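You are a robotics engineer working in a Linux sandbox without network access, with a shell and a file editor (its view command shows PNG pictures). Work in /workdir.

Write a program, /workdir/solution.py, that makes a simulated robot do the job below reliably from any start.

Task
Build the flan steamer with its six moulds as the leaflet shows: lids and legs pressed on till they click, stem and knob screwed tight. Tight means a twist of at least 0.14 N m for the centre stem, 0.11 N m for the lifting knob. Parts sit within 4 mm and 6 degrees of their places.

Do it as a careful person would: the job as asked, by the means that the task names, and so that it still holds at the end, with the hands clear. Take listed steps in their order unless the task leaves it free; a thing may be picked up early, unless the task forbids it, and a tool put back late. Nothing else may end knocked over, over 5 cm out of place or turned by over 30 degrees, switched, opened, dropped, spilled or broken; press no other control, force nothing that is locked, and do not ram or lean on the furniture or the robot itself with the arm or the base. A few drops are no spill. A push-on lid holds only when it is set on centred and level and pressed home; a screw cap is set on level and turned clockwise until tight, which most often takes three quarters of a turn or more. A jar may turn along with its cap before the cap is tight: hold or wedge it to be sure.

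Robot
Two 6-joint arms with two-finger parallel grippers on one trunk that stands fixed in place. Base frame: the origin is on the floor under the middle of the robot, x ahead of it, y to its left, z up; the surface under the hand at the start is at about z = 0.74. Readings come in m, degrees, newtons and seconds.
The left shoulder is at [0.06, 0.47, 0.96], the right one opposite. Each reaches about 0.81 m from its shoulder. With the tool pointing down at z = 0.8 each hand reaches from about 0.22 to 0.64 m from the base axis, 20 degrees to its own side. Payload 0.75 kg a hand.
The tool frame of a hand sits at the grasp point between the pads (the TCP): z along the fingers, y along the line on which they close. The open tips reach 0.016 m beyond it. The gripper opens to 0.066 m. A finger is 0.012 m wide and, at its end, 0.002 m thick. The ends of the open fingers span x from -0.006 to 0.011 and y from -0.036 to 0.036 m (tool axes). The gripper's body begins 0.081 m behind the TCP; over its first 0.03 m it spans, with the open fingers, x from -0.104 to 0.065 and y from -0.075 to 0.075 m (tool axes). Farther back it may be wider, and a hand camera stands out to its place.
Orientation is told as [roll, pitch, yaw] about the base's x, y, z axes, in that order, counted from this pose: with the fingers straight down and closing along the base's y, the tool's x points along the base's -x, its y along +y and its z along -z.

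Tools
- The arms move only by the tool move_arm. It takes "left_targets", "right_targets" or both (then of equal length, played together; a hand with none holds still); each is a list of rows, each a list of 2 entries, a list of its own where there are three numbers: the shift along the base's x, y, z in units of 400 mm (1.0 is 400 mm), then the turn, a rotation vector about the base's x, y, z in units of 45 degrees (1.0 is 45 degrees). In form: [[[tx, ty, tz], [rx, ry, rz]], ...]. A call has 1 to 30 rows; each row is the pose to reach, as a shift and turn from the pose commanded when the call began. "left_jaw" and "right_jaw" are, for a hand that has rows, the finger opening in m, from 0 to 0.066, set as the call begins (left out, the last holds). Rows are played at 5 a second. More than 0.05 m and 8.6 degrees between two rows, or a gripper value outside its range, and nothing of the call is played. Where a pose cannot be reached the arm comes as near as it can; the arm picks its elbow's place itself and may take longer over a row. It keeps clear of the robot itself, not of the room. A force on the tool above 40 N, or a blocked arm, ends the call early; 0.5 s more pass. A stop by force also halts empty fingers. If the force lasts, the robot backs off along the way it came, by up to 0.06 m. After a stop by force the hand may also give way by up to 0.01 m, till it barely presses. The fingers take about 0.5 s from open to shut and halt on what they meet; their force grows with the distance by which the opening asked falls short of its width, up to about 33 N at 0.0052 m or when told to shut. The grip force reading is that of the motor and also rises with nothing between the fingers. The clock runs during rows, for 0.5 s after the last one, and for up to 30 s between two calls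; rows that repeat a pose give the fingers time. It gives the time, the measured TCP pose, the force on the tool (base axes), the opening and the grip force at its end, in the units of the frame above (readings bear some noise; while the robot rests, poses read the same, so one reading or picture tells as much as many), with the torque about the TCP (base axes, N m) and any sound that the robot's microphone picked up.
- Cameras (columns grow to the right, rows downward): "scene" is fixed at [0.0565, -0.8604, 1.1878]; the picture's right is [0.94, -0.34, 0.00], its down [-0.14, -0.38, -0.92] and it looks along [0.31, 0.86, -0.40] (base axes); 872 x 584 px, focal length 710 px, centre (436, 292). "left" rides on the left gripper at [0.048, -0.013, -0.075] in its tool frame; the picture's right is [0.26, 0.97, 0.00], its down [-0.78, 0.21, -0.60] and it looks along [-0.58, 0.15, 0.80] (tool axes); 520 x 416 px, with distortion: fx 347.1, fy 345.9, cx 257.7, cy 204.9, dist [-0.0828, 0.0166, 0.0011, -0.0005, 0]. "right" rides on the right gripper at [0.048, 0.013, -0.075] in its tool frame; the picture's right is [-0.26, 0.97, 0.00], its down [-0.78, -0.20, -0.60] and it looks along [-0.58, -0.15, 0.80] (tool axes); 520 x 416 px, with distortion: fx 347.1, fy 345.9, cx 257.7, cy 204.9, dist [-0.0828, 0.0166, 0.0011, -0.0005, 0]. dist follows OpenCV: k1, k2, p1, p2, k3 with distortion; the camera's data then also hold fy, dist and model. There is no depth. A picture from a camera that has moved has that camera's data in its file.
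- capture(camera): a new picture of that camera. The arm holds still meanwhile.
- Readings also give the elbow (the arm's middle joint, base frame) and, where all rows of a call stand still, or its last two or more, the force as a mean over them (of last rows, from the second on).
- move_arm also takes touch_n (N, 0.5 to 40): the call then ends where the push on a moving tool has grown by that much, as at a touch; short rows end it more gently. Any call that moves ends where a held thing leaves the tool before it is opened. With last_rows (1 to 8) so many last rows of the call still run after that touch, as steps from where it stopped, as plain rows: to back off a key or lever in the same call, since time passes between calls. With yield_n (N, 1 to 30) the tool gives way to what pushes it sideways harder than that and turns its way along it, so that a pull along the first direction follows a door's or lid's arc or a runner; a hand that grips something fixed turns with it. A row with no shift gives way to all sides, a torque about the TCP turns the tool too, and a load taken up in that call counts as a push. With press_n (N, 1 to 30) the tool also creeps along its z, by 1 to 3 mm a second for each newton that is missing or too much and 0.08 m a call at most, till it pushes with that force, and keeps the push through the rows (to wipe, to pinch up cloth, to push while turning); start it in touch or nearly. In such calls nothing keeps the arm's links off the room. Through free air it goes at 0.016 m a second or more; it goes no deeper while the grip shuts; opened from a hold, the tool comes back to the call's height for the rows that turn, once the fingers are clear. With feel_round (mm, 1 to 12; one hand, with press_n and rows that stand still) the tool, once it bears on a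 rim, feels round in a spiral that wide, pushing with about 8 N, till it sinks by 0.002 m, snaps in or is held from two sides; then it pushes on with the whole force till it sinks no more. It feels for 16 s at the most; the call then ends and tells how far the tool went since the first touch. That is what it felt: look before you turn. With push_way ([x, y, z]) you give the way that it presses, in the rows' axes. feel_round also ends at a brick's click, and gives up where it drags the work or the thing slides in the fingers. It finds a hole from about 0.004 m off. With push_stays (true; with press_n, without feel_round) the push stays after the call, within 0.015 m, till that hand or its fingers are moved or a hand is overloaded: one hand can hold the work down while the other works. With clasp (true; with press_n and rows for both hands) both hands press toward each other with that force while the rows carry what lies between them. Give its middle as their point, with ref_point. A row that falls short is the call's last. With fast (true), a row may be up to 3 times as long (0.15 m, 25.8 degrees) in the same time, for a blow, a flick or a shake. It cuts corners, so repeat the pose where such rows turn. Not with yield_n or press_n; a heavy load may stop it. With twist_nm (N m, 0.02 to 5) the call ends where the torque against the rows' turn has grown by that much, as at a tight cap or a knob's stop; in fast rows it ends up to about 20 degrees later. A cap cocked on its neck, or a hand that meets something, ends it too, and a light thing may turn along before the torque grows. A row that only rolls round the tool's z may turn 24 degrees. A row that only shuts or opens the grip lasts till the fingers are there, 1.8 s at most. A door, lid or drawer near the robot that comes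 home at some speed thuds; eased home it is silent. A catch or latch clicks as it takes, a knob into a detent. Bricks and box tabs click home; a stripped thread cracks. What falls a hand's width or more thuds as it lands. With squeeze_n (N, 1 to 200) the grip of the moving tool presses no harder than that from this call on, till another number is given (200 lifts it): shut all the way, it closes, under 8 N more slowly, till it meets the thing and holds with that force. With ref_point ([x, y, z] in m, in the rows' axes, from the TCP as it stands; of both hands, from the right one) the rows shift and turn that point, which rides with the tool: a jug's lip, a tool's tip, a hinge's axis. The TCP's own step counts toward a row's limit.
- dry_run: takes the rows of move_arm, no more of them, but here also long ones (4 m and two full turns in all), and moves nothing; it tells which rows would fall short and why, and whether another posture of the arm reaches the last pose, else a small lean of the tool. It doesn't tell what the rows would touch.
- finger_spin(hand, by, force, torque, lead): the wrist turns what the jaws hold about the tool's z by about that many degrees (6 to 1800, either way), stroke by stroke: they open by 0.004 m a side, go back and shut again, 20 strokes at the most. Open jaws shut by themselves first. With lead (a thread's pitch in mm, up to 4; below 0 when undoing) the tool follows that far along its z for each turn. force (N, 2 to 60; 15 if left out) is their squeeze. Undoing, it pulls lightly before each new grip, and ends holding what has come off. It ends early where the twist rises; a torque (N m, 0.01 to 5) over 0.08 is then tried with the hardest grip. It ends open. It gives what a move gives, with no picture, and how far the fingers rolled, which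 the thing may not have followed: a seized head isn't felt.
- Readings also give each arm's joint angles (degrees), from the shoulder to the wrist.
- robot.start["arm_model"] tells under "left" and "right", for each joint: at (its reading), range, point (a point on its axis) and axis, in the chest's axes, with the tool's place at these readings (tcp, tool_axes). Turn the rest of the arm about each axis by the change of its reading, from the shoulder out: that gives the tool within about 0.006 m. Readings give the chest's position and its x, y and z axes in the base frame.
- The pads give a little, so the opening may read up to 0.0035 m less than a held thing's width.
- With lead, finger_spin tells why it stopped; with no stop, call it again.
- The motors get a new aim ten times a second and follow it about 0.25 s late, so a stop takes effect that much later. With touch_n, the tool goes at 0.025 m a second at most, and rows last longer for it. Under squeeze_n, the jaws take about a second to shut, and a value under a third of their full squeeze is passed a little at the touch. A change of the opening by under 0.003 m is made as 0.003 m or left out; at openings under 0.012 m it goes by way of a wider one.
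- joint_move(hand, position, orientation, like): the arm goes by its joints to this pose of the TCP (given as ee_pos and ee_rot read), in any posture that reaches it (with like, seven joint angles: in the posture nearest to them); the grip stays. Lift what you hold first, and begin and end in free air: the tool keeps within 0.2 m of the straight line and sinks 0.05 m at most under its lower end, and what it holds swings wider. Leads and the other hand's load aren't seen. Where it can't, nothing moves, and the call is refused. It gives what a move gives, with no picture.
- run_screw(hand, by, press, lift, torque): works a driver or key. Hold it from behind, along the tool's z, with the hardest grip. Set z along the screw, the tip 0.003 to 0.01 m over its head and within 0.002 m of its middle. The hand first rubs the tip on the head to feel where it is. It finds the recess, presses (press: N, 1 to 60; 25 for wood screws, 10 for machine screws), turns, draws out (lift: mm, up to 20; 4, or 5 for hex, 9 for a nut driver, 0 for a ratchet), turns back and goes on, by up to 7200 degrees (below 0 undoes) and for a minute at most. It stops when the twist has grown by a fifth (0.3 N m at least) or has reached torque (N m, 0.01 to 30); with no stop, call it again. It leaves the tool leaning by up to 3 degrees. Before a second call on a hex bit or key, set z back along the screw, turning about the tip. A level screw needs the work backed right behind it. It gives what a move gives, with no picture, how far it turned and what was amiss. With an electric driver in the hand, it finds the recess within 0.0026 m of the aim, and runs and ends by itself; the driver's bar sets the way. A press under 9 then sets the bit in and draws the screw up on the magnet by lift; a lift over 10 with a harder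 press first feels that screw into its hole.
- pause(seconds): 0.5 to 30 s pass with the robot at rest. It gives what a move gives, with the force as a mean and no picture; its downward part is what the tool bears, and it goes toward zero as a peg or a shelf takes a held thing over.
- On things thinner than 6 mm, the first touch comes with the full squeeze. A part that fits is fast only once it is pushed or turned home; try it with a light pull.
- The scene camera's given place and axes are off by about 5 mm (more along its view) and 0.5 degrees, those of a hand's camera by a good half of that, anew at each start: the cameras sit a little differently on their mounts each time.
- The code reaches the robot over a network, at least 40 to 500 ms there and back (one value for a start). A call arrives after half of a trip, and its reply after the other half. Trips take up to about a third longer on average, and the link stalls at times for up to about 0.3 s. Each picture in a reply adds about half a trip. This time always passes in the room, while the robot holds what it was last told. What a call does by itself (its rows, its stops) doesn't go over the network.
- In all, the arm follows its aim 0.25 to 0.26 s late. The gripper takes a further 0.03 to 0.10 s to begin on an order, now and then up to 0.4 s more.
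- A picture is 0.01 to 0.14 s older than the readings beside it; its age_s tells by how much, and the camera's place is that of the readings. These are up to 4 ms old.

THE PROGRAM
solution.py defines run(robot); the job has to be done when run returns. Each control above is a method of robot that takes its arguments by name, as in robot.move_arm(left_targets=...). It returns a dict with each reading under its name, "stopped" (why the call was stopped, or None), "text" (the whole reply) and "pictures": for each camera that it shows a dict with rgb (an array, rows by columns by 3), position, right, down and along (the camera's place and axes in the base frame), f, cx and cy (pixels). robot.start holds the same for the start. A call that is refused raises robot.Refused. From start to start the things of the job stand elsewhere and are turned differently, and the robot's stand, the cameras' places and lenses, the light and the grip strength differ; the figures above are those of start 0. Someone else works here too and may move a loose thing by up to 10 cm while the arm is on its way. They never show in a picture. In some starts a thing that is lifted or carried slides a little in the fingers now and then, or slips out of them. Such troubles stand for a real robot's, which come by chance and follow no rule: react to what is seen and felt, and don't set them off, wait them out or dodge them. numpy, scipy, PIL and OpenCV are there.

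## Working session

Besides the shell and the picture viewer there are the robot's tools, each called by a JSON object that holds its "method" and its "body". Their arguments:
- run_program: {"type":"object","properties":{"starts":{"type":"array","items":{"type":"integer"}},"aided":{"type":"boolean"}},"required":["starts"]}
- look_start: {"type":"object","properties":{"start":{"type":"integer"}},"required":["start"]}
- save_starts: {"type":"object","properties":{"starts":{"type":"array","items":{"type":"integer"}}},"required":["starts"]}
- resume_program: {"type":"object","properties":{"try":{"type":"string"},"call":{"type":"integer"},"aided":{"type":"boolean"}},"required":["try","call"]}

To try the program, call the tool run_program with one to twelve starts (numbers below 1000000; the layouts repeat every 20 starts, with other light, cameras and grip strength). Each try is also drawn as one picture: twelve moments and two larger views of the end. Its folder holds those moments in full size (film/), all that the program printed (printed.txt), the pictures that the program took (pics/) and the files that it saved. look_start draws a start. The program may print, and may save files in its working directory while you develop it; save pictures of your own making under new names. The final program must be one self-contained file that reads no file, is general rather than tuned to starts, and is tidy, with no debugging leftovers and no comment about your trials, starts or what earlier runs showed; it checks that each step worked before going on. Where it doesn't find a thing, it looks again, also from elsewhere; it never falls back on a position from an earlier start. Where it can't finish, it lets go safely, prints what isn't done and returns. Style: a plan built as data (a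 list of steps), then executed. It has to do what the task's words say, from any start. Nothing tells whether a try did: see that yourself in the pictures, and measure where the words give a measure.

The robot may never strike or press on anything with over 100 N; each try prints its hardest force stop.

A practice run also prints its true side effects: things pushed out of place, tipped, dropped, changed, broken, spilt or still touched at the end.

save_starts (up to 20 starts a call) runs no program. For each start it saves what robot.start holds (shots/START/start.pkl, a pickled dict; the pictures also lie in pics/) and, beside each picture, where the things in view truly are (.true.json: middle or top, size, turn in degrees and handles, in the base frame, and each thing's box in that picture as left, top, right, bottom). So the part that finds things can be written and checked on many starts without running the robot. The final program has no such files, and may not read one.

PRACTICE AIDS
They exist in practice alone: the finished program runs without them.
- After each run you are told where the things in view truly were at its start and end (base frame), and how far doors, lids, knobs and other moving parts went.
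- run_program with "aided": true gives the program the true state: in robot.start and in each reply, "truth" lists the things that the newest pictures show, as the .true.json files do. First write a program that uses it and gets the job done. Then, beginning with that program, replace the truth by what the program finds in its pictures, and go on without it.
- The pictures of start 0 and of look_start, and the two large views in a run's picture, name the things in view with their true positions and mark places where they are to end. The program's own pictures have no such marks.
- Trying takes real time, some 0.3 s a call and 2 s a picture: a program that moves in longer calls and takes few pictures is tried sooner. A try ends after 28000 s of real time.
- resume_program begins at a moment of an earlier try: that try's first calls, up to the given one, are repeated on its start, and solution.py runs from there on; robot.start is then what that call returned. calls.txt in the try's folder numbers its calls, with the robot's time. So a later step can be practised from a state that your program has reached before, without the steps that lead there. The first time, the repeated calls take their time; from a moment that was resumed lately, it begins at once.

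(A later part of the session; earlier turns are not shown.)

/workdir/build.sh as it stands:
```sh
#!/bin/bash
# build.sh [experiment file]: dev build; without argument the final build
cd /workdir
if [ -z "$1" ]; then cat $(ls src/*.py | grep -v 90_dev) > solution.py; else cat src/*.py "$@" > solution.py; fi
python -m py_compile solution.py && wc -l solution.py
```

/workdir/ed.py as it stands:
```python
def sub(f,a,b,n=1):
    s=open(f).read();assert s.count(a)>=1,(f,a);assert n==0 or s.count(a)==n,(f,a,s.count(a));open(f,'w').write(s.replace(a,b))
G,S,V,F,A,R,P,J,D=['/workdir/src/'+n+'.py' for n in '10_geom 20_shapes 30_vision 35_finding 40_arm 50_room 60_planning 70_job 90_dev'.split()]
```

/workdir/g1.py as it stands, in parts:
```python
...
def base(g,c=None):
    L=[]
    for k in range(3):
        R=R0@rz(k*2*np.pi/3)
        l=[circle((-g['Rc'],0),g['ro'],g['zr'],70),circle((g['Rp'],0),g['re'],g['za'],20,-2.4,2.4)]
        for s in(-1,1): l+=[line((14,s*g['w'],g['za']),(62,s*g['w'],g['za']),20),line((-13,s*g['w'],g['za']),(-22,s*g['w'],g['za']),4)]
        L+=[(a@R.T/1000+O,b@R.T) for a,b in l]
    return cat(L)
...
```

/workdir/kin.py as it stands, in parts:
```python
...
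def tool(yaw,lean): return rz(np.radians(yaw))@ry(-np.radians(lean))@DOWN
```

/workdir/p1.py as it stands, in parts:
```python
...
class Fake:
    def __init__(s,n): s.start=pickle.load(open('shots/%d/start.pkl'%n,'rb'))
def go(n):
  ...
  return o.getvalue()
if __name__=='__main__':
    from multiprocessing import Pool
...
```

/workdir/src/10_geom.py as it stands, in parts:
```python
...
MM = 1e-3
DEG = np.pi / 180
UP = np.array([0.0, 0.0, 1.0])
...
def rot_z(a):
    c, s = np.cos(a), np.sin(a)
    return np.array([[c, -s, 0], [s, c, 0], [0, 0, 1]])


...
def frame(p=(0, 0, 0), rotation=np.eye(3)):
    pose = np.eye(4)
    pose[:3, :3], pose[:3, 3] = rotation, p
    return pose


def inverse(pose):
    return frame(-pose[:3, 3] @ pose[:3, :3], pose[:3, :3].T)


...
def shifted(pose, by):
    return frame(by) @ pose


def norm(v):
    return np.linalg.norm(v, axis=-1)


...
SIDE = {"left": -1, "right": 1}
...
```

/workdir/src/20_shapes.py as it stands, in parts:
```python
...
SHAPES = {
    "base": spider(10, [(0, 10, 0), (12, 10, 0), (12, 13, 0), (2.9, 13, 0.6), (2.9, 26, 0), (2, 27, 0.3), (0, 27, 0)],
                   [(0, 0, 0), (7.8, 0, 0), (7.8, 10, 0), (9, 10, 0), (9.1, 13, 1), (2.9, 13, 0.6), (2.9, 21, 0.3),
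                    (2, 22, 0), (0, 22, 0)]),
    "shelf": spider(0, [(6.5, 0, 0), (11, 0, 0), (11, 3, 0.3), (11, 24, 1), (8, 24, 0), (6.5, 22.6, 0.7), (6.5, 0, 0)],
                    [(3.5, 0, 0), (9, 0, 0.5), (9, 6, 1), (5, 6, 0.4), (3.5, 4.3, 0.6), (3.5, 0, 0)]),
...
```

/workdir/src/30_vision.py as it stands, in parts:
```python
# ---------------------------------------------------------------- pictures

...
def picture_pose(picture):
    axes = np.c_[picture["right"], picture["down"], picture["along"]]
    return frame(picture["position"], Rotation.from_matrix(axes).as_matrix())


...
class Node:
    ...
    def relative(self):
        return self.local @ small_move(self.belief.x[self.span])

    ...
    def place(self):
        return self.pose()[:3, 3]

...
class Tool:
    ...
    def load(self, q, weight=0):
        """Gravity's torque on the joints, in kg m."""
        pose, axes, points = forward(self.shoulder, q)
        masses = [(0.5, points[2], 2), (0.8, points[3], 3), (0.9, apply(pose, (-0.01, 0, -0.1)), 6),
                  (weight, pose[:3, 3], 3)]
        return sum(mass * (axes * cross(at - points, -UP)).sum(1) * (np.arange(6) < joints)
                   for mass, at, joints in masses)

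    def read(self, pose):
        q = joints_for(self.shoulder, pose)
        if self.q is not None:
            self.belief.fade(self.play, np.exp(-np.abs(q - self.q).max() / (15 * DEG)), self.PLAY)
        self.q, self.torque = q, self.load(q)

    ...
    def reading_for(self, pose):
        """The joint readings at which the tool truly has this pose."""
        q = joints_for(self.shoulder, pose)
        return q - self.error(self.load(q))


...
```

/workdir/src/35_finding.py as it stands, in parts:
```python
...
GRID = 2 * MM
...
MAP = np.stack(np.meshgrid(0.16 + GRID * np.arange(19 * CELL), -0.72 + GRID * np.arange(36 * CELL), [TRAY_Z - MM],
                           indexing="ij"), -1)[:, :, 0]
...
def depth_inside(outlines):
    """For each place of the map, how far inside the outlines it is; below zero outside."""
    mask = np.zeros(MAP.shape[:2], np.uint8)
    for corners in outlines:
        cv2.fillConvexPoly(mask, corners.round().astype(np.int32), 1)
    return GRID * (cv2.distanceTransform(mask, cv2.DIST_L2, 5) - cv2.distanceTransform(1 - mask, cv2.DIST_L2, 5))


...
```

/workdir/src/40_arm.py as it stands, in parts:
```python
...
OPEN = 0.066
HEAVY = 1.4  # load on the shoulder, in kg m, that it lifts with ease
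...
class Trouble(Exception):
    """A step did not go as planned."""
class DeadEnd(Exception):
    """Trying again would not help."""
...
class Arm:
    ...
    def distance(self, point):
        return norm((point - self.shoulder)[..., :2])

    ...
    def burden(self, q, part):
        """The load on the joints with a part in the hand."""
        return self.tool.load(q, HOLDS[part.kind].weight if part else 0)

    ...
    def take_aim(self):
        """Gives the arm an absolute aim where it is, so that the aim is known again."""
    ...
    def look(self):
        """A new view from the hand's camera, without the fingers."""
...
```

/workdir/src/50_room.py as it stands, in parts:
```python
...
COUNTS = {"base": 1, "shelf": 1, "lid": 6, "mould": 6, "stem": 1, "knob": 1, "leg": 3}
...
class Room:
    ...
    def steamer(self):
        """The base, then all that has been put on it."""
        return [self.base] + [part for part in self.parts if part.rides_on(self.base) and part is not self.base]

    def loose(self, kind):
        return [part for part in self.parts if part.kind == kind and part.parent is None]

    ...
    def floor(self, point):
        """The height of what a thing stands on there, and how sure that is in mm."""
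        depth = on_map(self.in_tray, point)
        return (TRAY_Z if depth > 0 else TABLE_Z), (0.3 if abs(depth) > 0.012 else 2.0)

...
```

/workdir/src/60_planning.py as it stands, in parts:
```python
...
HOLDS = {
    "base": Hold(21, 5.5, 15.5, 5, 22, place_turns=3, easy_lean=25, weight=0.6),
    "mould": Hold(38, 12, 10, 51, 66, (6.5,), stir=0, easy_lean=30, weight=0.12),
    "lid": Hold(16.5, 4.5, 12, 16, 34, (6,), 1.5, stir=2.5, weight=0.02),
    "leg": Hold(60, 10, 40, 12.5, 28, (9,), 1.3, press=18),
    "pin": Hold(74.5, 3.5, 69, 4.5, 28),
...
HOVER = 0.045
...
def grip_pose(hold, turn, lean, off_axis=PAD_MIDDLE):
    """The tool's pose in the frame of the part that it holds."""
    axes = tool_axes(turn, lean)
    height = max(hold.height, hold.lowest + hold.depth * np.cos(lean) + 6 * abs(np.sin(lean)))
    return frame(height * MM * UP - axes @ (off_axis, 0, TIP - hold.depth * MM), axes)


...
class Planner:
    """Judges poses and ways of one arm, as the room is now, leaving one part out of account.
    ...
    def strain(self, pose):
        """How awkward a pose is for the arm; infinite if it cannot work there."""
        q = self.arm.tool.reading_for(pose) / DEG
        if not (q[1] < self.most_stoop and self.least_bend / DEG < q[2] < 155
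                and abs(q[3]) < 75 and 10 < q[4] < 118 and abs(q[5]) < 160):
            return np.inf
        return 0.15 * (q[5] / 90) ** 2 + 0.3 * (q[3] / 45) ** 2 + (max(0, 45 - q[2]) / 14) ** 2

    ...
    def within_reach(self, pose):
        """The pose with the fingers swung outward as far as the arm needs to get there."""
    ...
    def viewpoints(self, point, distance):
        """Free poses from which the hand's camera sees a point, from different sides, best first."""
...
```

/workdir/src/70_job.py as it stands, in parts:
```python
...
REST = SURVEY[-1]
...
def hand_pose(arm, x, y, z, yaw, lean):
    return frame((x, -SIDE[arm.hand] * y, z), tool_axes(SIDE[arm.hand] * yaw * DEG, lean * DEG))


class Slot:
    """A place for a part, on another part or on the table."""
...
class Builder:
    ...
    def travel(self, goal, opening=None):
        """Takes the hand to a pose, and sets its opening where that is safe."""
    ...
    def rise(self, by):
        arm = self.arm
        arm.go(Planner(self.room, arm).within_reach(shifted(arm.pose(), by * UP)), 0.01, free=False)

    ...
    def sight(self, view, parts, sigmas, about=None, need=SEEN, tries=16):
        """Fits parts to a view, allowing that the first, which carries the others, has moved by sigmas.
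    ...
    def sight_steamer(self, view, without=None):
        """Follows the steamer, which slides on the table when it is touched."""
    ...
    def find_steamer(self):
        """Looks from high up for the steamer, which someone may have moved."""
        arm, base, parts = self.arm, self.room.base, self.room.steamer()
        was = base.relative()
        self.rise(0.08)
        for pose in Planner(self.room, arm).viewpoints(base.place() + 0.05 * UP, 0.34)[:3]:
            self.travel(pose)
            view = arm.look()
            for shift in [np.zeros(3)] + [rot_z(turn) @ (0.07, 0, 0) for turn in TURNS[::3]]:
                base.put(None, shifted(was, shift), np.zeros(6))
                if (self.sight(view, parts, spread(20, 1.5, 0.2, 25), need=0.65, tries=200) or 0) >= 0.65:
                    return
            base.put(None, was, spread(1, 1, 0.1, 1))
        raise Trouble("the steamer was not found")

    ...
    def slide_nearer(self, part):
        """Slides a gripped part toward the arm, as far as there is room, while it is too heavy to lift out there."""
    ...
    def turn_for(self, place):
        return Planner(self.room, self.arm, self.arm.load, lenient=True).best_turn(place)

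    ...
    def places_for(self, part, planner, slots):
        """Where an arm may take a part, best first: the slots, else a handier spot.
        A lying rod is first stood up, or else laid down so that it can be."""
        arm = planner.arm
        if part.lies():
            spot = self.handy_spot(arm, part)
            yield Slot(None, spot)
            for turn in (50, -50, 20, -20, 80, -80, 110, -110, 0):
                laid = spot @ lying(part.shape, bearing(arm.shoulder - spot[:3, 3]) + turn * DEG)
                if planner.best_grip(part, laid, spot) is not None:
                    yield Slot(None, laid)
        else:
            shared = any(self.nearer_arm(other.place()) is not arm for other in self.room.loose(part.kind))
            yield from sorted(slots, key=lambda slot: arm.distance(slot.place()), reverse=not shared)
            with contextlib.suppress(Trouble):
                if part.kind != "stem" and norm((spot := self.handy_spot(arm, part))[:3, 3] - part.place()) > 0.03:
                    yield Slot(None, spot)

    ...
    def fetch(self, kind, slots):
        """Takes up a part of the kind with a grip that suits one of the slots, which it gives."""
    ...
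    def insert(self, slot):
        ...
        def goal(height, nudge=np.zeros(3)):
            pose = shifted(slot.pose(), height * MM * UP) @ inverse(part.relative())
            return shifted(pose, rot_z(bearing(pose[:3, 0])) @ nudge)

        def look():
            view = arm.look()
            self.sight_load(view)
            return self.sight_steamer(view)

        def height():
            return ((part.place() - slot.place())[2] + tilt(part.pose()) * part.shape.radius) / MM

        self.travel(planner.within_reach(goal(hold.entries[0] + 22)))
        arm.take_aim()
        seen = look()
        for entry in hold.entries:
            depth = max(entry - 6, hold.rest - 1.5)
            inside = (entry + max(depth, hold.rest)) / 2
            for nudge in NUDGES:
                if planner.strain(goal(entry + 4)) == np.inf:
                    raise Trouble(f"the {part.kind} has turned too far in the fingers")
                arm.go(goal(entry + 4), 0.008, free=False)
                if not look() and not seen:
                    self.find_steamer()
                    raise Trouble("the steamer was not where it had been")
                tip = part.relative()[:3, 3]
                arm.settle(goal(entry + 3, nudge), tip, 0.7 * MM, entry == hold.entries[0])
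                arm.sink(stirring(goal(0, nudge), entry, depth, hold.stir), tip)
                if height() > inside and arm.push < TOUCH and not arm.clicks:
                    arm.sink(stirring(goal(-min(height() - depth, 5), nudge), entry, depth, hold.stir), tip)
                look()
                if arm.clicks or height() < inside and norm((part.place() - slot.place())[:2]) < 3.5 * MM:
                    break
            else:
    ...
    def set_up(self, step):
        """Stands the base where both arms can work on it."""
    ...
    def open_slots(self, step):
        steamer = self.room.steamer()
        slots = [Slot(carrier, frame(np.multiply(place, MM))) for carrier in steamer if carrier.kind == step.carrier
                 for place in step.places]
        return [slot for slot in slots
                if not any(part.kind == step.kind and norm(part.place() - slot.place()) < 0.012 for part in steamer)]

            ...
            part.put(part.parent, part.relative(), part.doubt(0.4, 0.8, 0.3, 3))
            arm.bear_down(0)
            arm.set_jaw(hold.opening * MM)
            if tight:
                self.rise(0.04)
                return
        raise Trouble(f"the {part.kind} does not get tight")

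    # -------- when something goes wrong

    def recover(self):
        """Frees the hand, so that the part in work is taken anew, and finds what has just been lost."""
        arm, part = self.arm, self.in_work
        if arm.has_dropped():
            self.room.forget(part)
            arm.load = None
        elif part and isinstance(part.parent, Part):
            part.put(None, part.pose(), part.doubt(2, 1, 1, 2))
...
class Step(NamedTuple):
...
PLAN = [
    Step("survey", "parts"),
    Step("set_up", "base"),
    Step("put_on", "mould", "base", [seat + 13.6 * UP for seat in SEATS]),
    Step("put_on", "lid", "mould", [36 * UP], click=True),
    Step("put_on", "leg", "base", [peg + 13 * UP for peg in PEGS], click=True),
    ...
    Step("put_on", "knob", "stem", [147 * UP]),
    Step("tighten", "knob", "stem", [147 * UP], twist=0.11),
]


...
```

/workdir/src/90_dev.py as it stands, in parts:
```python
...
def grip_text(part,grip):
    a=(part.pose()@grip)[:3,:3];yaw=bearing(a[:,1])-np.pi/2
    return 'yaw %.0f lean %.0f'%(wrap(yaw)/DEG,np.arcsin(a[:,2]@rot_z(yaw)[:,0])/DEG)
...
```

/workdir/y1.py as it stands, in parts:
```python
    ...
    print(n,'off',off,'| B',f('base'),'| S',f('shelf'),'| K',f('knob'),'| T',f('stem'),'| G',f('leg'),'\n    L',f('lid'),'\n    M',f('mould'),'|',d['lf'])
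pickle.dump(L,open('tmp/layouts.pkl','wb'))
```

```bash
cd /workdir && python - <<'E'
from ed import *
sub(J,'''        """Looks from high up for the steamer, which someone may have moved."""''','''        """Looks from high up for the steamer. It is a trouble if someone has moved it far."""''')
sub(J,'''            view = arm.look()
            for shift in [np.zeros(3)]''','''            view = arm.look()
            if self.sight_steamer(view):
                return
            for shift in [np.zeros(3)]''')
sub(J,'''need=0.65, tries=200) or 0) >= 0.65:
                    return
''','''need=0.65, tries=200) or 0) >= 0.65:
                    raise Trouble("the steamer is not where it was")
''')
sub(J,'''        raise Trouble("the steamer was not found")''','''        raise Trouble("the steamer was not found whole")''')
sub(J,'''        def height():
            return ((part.place()''','''        def approach():
            self.travel(planner.within_reach(goal(hold.entries[0] + 22)))
            arm.take_aim()
            return look()

        def hover(entry):
            if planner.strain(goal(entry + 4)) == np.inf:
                raise Trouble(f"the {part.kind} has turned too far in the fingers")
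            arm.go(goal(entry + 4), 0.008, free=False)
            return look()

        def height():
            return ((part.place()''')
sub(J,'''        self.travel(planner.within_reach(goal(hold.entries[0] + 22)))
        arm.take_aim()
        seen = look()
        for entry''','''        if not approach() and not hover(hold.entries[0]):
            self.find_steamer()
            approach()
        for entry''')
sub(J,'''                if planner.strain(goal(entry + 4)) == np.inf:
                    raise Trouble(f"the {part.kind} has turned too far in the fingers")
                arm.go(goal(entry + 4), 0.008, free=False)
                if not look() and not seen:
                    self.find_steamer()
                    raise Trouble("the steamer was not where it had been")
''','''                hover(entry)
''')
sub(J,'''                self.find_steamer()
                raise Trouble("the steamer was not where it had been")
''','''                self.find_steamer()
                raise Trouble("the steamer was not seen under the hand")
''')
sub(J,'''            yield from sorted(slots, key=lambda slot: arm.distance(slot.place()), reverse=not shared)
''','''            yield from sorted(slots, key=lambda slot: SIDE[arm.hand] * slot.place()[1] if shared
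                              else -arm.distance(slot.place()))
''')
sub(J,'''        """Where an arm may take a part, best first: the slots, else a handier spot.
''','''        """Where an arm may take a part, best first: the slots, else a handier spot. It begins with the slot on its
        own side if the other arm has such parts too, else with the farthest.
''')
sub(J,'''    # -------- when something goes wrong
''','''    def inspect(self, step):
        """Looks from several sides whether every part is still in its place."""
        shares = {}
        for pose in Planner(self.room, self.arm).viewpoints(self.room.base.place() + 0.09 * UP, 0.3)[:3]:
            self.travel(pose, OPEN)
            view = self.arm.look()
            self.sight_steamer(view)
            for part in self.room.steamer():
                if (share := self.sight(view, [part], np.zeros(6), need=1)) is not None:
                    shares[part] = max(share, shares.get(part, 0))
        if missing := [part.kind for part, share in shares.items() if share < 0.25]:
            raise DeadEnd(f"not in place any more: {', '.join(missing)}")

    # -------- when something goes wrong
''')
sub(J,'''    Step("tighten", "knob", "stem", [147 * UP], twist=0.11),
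''','''    Step("tighten", "knob", "stem", [147 * UP], twist=0.11),
    Step("inspect", "steamer"),
''')
E
grep -n "^SIDE" src/*.py; sed -n '/^def fit(/,$p' src/30_vision.py | head -12
cat > p2.py <<'E'
"""Monte Carlo of the planner on mixed and jittered layouts."""
from dev import *
import io,contextlib
L=pickle.load(open('tmp/layouts.pkl','rb'))
RAD={k:SHAPES[k].radius for k in COUNTS}
class Fake:
    def __init__(s,n): s.start=pickle.load(open('shots/%d/start.pkl'%n,'rb'))
def layout(seed):
    r=np.random.default_rng(seed);ks=sorted(L)
    def rel(n): d=L[n];o=d['leg'][d['leg'][:,0].argmax()]-(509,-379);return {k:(d[k]-o)*MM for k in COUNTS},o*MM,d['lf']
    while True:
        (a,oa,lf),(b,_,_),(c,_,_)=[rel(r.choice(ks)) for _ in range(3)]
        off=np.array([r.uniform(-.025,.14),r.uniform(-.1,.12)])
        w=lf.replace('[',' ').replace(']',' ').split();leaf=np.array([float(w[0]),float(w[1])])*MM-oa+off
        T=[('base',c['base'][0])]+[(k,p) for k in ('shelf','stem','leg','knob') for p in b[k]]+[('lid',p) for p in b['lid'] if p[1]<0]+[('lid',p) for p in a['lid'] if p[1]>0]+[('mould',p) for p in a['mould']]
        if len(T)!=19: continue
        T=[(k,p+off) for k,p in T]
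        def ok(i,p):
            k=T[i][0]
            if min(norm(p-(.06,s*.47)) for s in(1,-1))>.74 or p[0]<.215+RAD[k]*.5: return False
            q=rot_z(-float(w[2])*DEG)[:2,:2]@(p-leaf)
            if q[0]>-RAD[k]-.02 and abs(q[1])<.215+RAD[k]: return False
            return all(norm(p-o)>RAD[k]+RAD[j]+.008 for n,(j,o) in enumerate(T) if n!=i)
        for i in r.permutation(19)[:8]:
            if T[i][0] in('mould','lid','knob','base'):
                p=T[i][1]+rot_z(r.uniform(0,7))[:2,0]*r.uniform(0,.1 if r.random()<.3 else .03)
                if ok(i,p): T[i]=(T[i][0],p)
        if all(ok(i,T[i][1]) for i in range(19) if T[i][0] in('mould','lid','knob','base')): return T,np.r_[off,0],frame((*leaf,.74),rot_z(float(w[2])*DEG)),r
def go(n):
  with contextlib.redirect_stdout(io.StringIO()) as o:
    T,off,leaf,r=layout(n);b=Builder(Fake(n%20));room=b.room
    box=lambda x0,x1,y0,y1:np.array([((np.array([x,y,0])+off-MAP[0,0])/GRID)[1::-1] for x,y in((x0,y0),(x1,y0),(x1,y1),(x0,y1))]).round().astype(np.int32)
    trays=[box(.225,.55,.095,.385),box(.225,.55,-.46,-.165)]
    room.in_tray=depth_inside(trays);room.in_table=depth_inside([cv2.convexHull(np.vstack(trays))[:,0]])
    room.leaflet=leaf,.205
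    for k,c in T:
        p=next(p for p in room.lost if p.kind==k)
        p.put(None,frame((*c[:2],room.floor(np.r_[c,.74])[0]),rot_z(r.uniform(0,7) if k!='shelf' else r.uniform(-.1,.1))),np.zeros(6));room.lost.remove(p);room.parts.append(p)
    room.pins=[p.place() for p in room.loose('leg')+room.loose('stem')]
    print('L%d'%n,(off[:2]/MM).round().astype(int),end=' ')
    for a in b.arms:
        a.camera.local=inverse(a.reading)@picture_pose(a.robot.start['pictures'][a.hand])
        def follow(poses,a=a,**k):
            if any(a.tool.reading_for(p)[2]<22*DEG for p in poses): print('!reach',end=' ')
            a.reading=poses[-1];a.tool.read(poses[-1])
        a.follow=follow;a.set_jaw=lambda w,rows=2,a=a:setattr(a,'width',w);follow([hand_pose(a,*REST)])
    def take(part,grip):
        a=b.arm;b.in_work=part;b.travel(shifted(part.pose()@grip,HOVER*UP),HOLDS[part.kind].opening*MM);a.go(part.pose()@grip)
        print(part.kind[:2]+a.hand[0].upper()+grip_text(part,grip).split()[-1],end=' ')
        part.put(a.tool,inverse(a.pose())@part.pose(),np.zeros(6));a.load=part;b.slide_nearer(part)
        if (w:=a.burden(a.tool.q,part)[1])>HEAVY+.08: print('!heavy%.2f'%w,end=' ')
        b.rise(.025)
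    def put(slot):
        a=b.arm;part=a.load;turn=b.turn_for(slot.pose());slot=Slot(slot.carrier,slot.local@turn)
        g=slot.pose()@inverse(part.relative());b.travel(Planner(room,a).within_reach(shifted(g,(HOLDS[part.kind].entries[0]+22)*MM*UP)));a.go(g)
        part.put(slot.carrier,slot.local,np.zeros(6));a.load=None;b.rise(.035)
    b.take=take;b.set_down=lambda spot:(print('down',(spot[:2,3]/MM).round().astype(int),end=' '),put(Slot(None,spot)))
    t0=time.time()
    try:
        b.set_up(None)
        for step in PLAN:
            if step.action=='put_on':
                while slots:=b.open_slots(step): put(b.fetch(step.kind,slots));b.in_work=None
            if step.action=='tighten':
                p=[p for p in room.parts if p.kind==step.kind][0]
                print('q3',max(int(a.tool.reading_for(frame(p.place())@grip_pose(HOLDS[p.kind],0,0,0))[2]/DEG) for a in b.arms),end=' ')
        print('vp',len(Planner(room,b.arm).viewpoints(room.base.place()+.09*UP,.3)),end=' ')
    except Exception as e: print('FAIL',repr(e),[(p.kind,(p.place()[:2]/MM).round()) for p in room.loose(step.kind)] if 'step' in dir() else '',traceback.format_exc()[-300:] if not isinstance(e,Trouble) else '',end=' ')
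    print('%.0fs'%(time.time()-t0),end='')
  return o.getvalue()
if __name__=='__main__':
    from multiprocessing import Pool
    A=[int(x) for x in sys.argv[1:]]
    for o in Pool(2).imap(go,range(*A) if len(A)==2 else A): print(o,flush=True)
E
OMP_NUM_THREADS=1 timeout 550 python p2.py 0 6
```

```text
src/10_geom.py:97:SIDE = {"left": -1, "right": 1}
def fit(view, parts, others=(), need=0.55, tries=16):
    """Fits parts that hang together to a view; see fit_outlines."""
    def outlines():
        seen = {part: outline(view, part, others) for part in parts}
        return {part: o for part, o in seen.items() if o[2].sum() > 8}

    return fit_outlines(view, outlines, need, tries)


def fit_outlines(view, outlines, need, tries):
    """Changes the belief only if the outlines match the view well enough.
    Gives the share of them that matched, or None if too little of them is in view."""
L0 [26  7] baR8 down [302 -16] moL8 moL0 moL0 liL0 liR0 liR0 leR-8 leR0 leR0 shR0 stR0 q3 69 moL8 moL4 moL4 liL0 liR0 liL0 knR0 q3 64 vp 4 4s
L1 [ -1 109] baL0 down [302  32] moL0 moL0 moL0 liL0 liR0 liL0 leR-12 leR-4 leR0 shR0 stR4 q3 74 moL0 moL4 moL4 liR0 liL0 liR-4 knR4 q3 69 vp 3 4s
L2 [109 -80] baR16 down [384 -72] moL30 moL8 moL8 liR0 liL8 liR-4 leR12 leR0 leR0 shR0 stR0 q3 69 moL30 moL16 moL20 liL12 liR0 liL16 knR-4 q3 64 vp 4 4s
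L3 [ 75 114] baL8 down [350  36] moL0 moL0 moL0 liL-4 liR0 liL0 leR-12 leR12 leR0 shR4 stR12 q3 66 moL4 moL4 moL8 liR0 liL0 liR0 knR8 q3 61 vp 3 4s
L4 [136 -82] baR25 down [412 -76] moL36 moL16 moL12 liR0 liL12 liR0 leR-8 leR-4 leR4 shR0 stR0 q3 64 moL42 moL20 moL54 liL16 liR0 liL16 knR0 q3 58 vp 4 4s
L5 [ 60 -37] baR0 down [336 -30] moL12 moL0 moL0 liR0 liL0 liR0 leR-8 leR0 leR0 shR0 stR0 q3 67 moL16 moL16 moL20 liL0 liR0 liL-4 knR0 q3 62 vp 4 4s
```

```bash
cd /workdir; OMP_NUM_THREADS=1 timeout 570 python p2.py 6 256 > tmp/mc.txt; wc -l tmp/mc.txt; grep -c FAIL tmp/mc.txt; grep -E "FAIL|!" tmp/mc.txt | cut -c1-420 | head -40
```

```text
250 tmp/mc.txt
0
```

```bash
cd /workdir; cat ex/none.py; ./build.sh ex/none.py
```

```text
2064 solution.py
```

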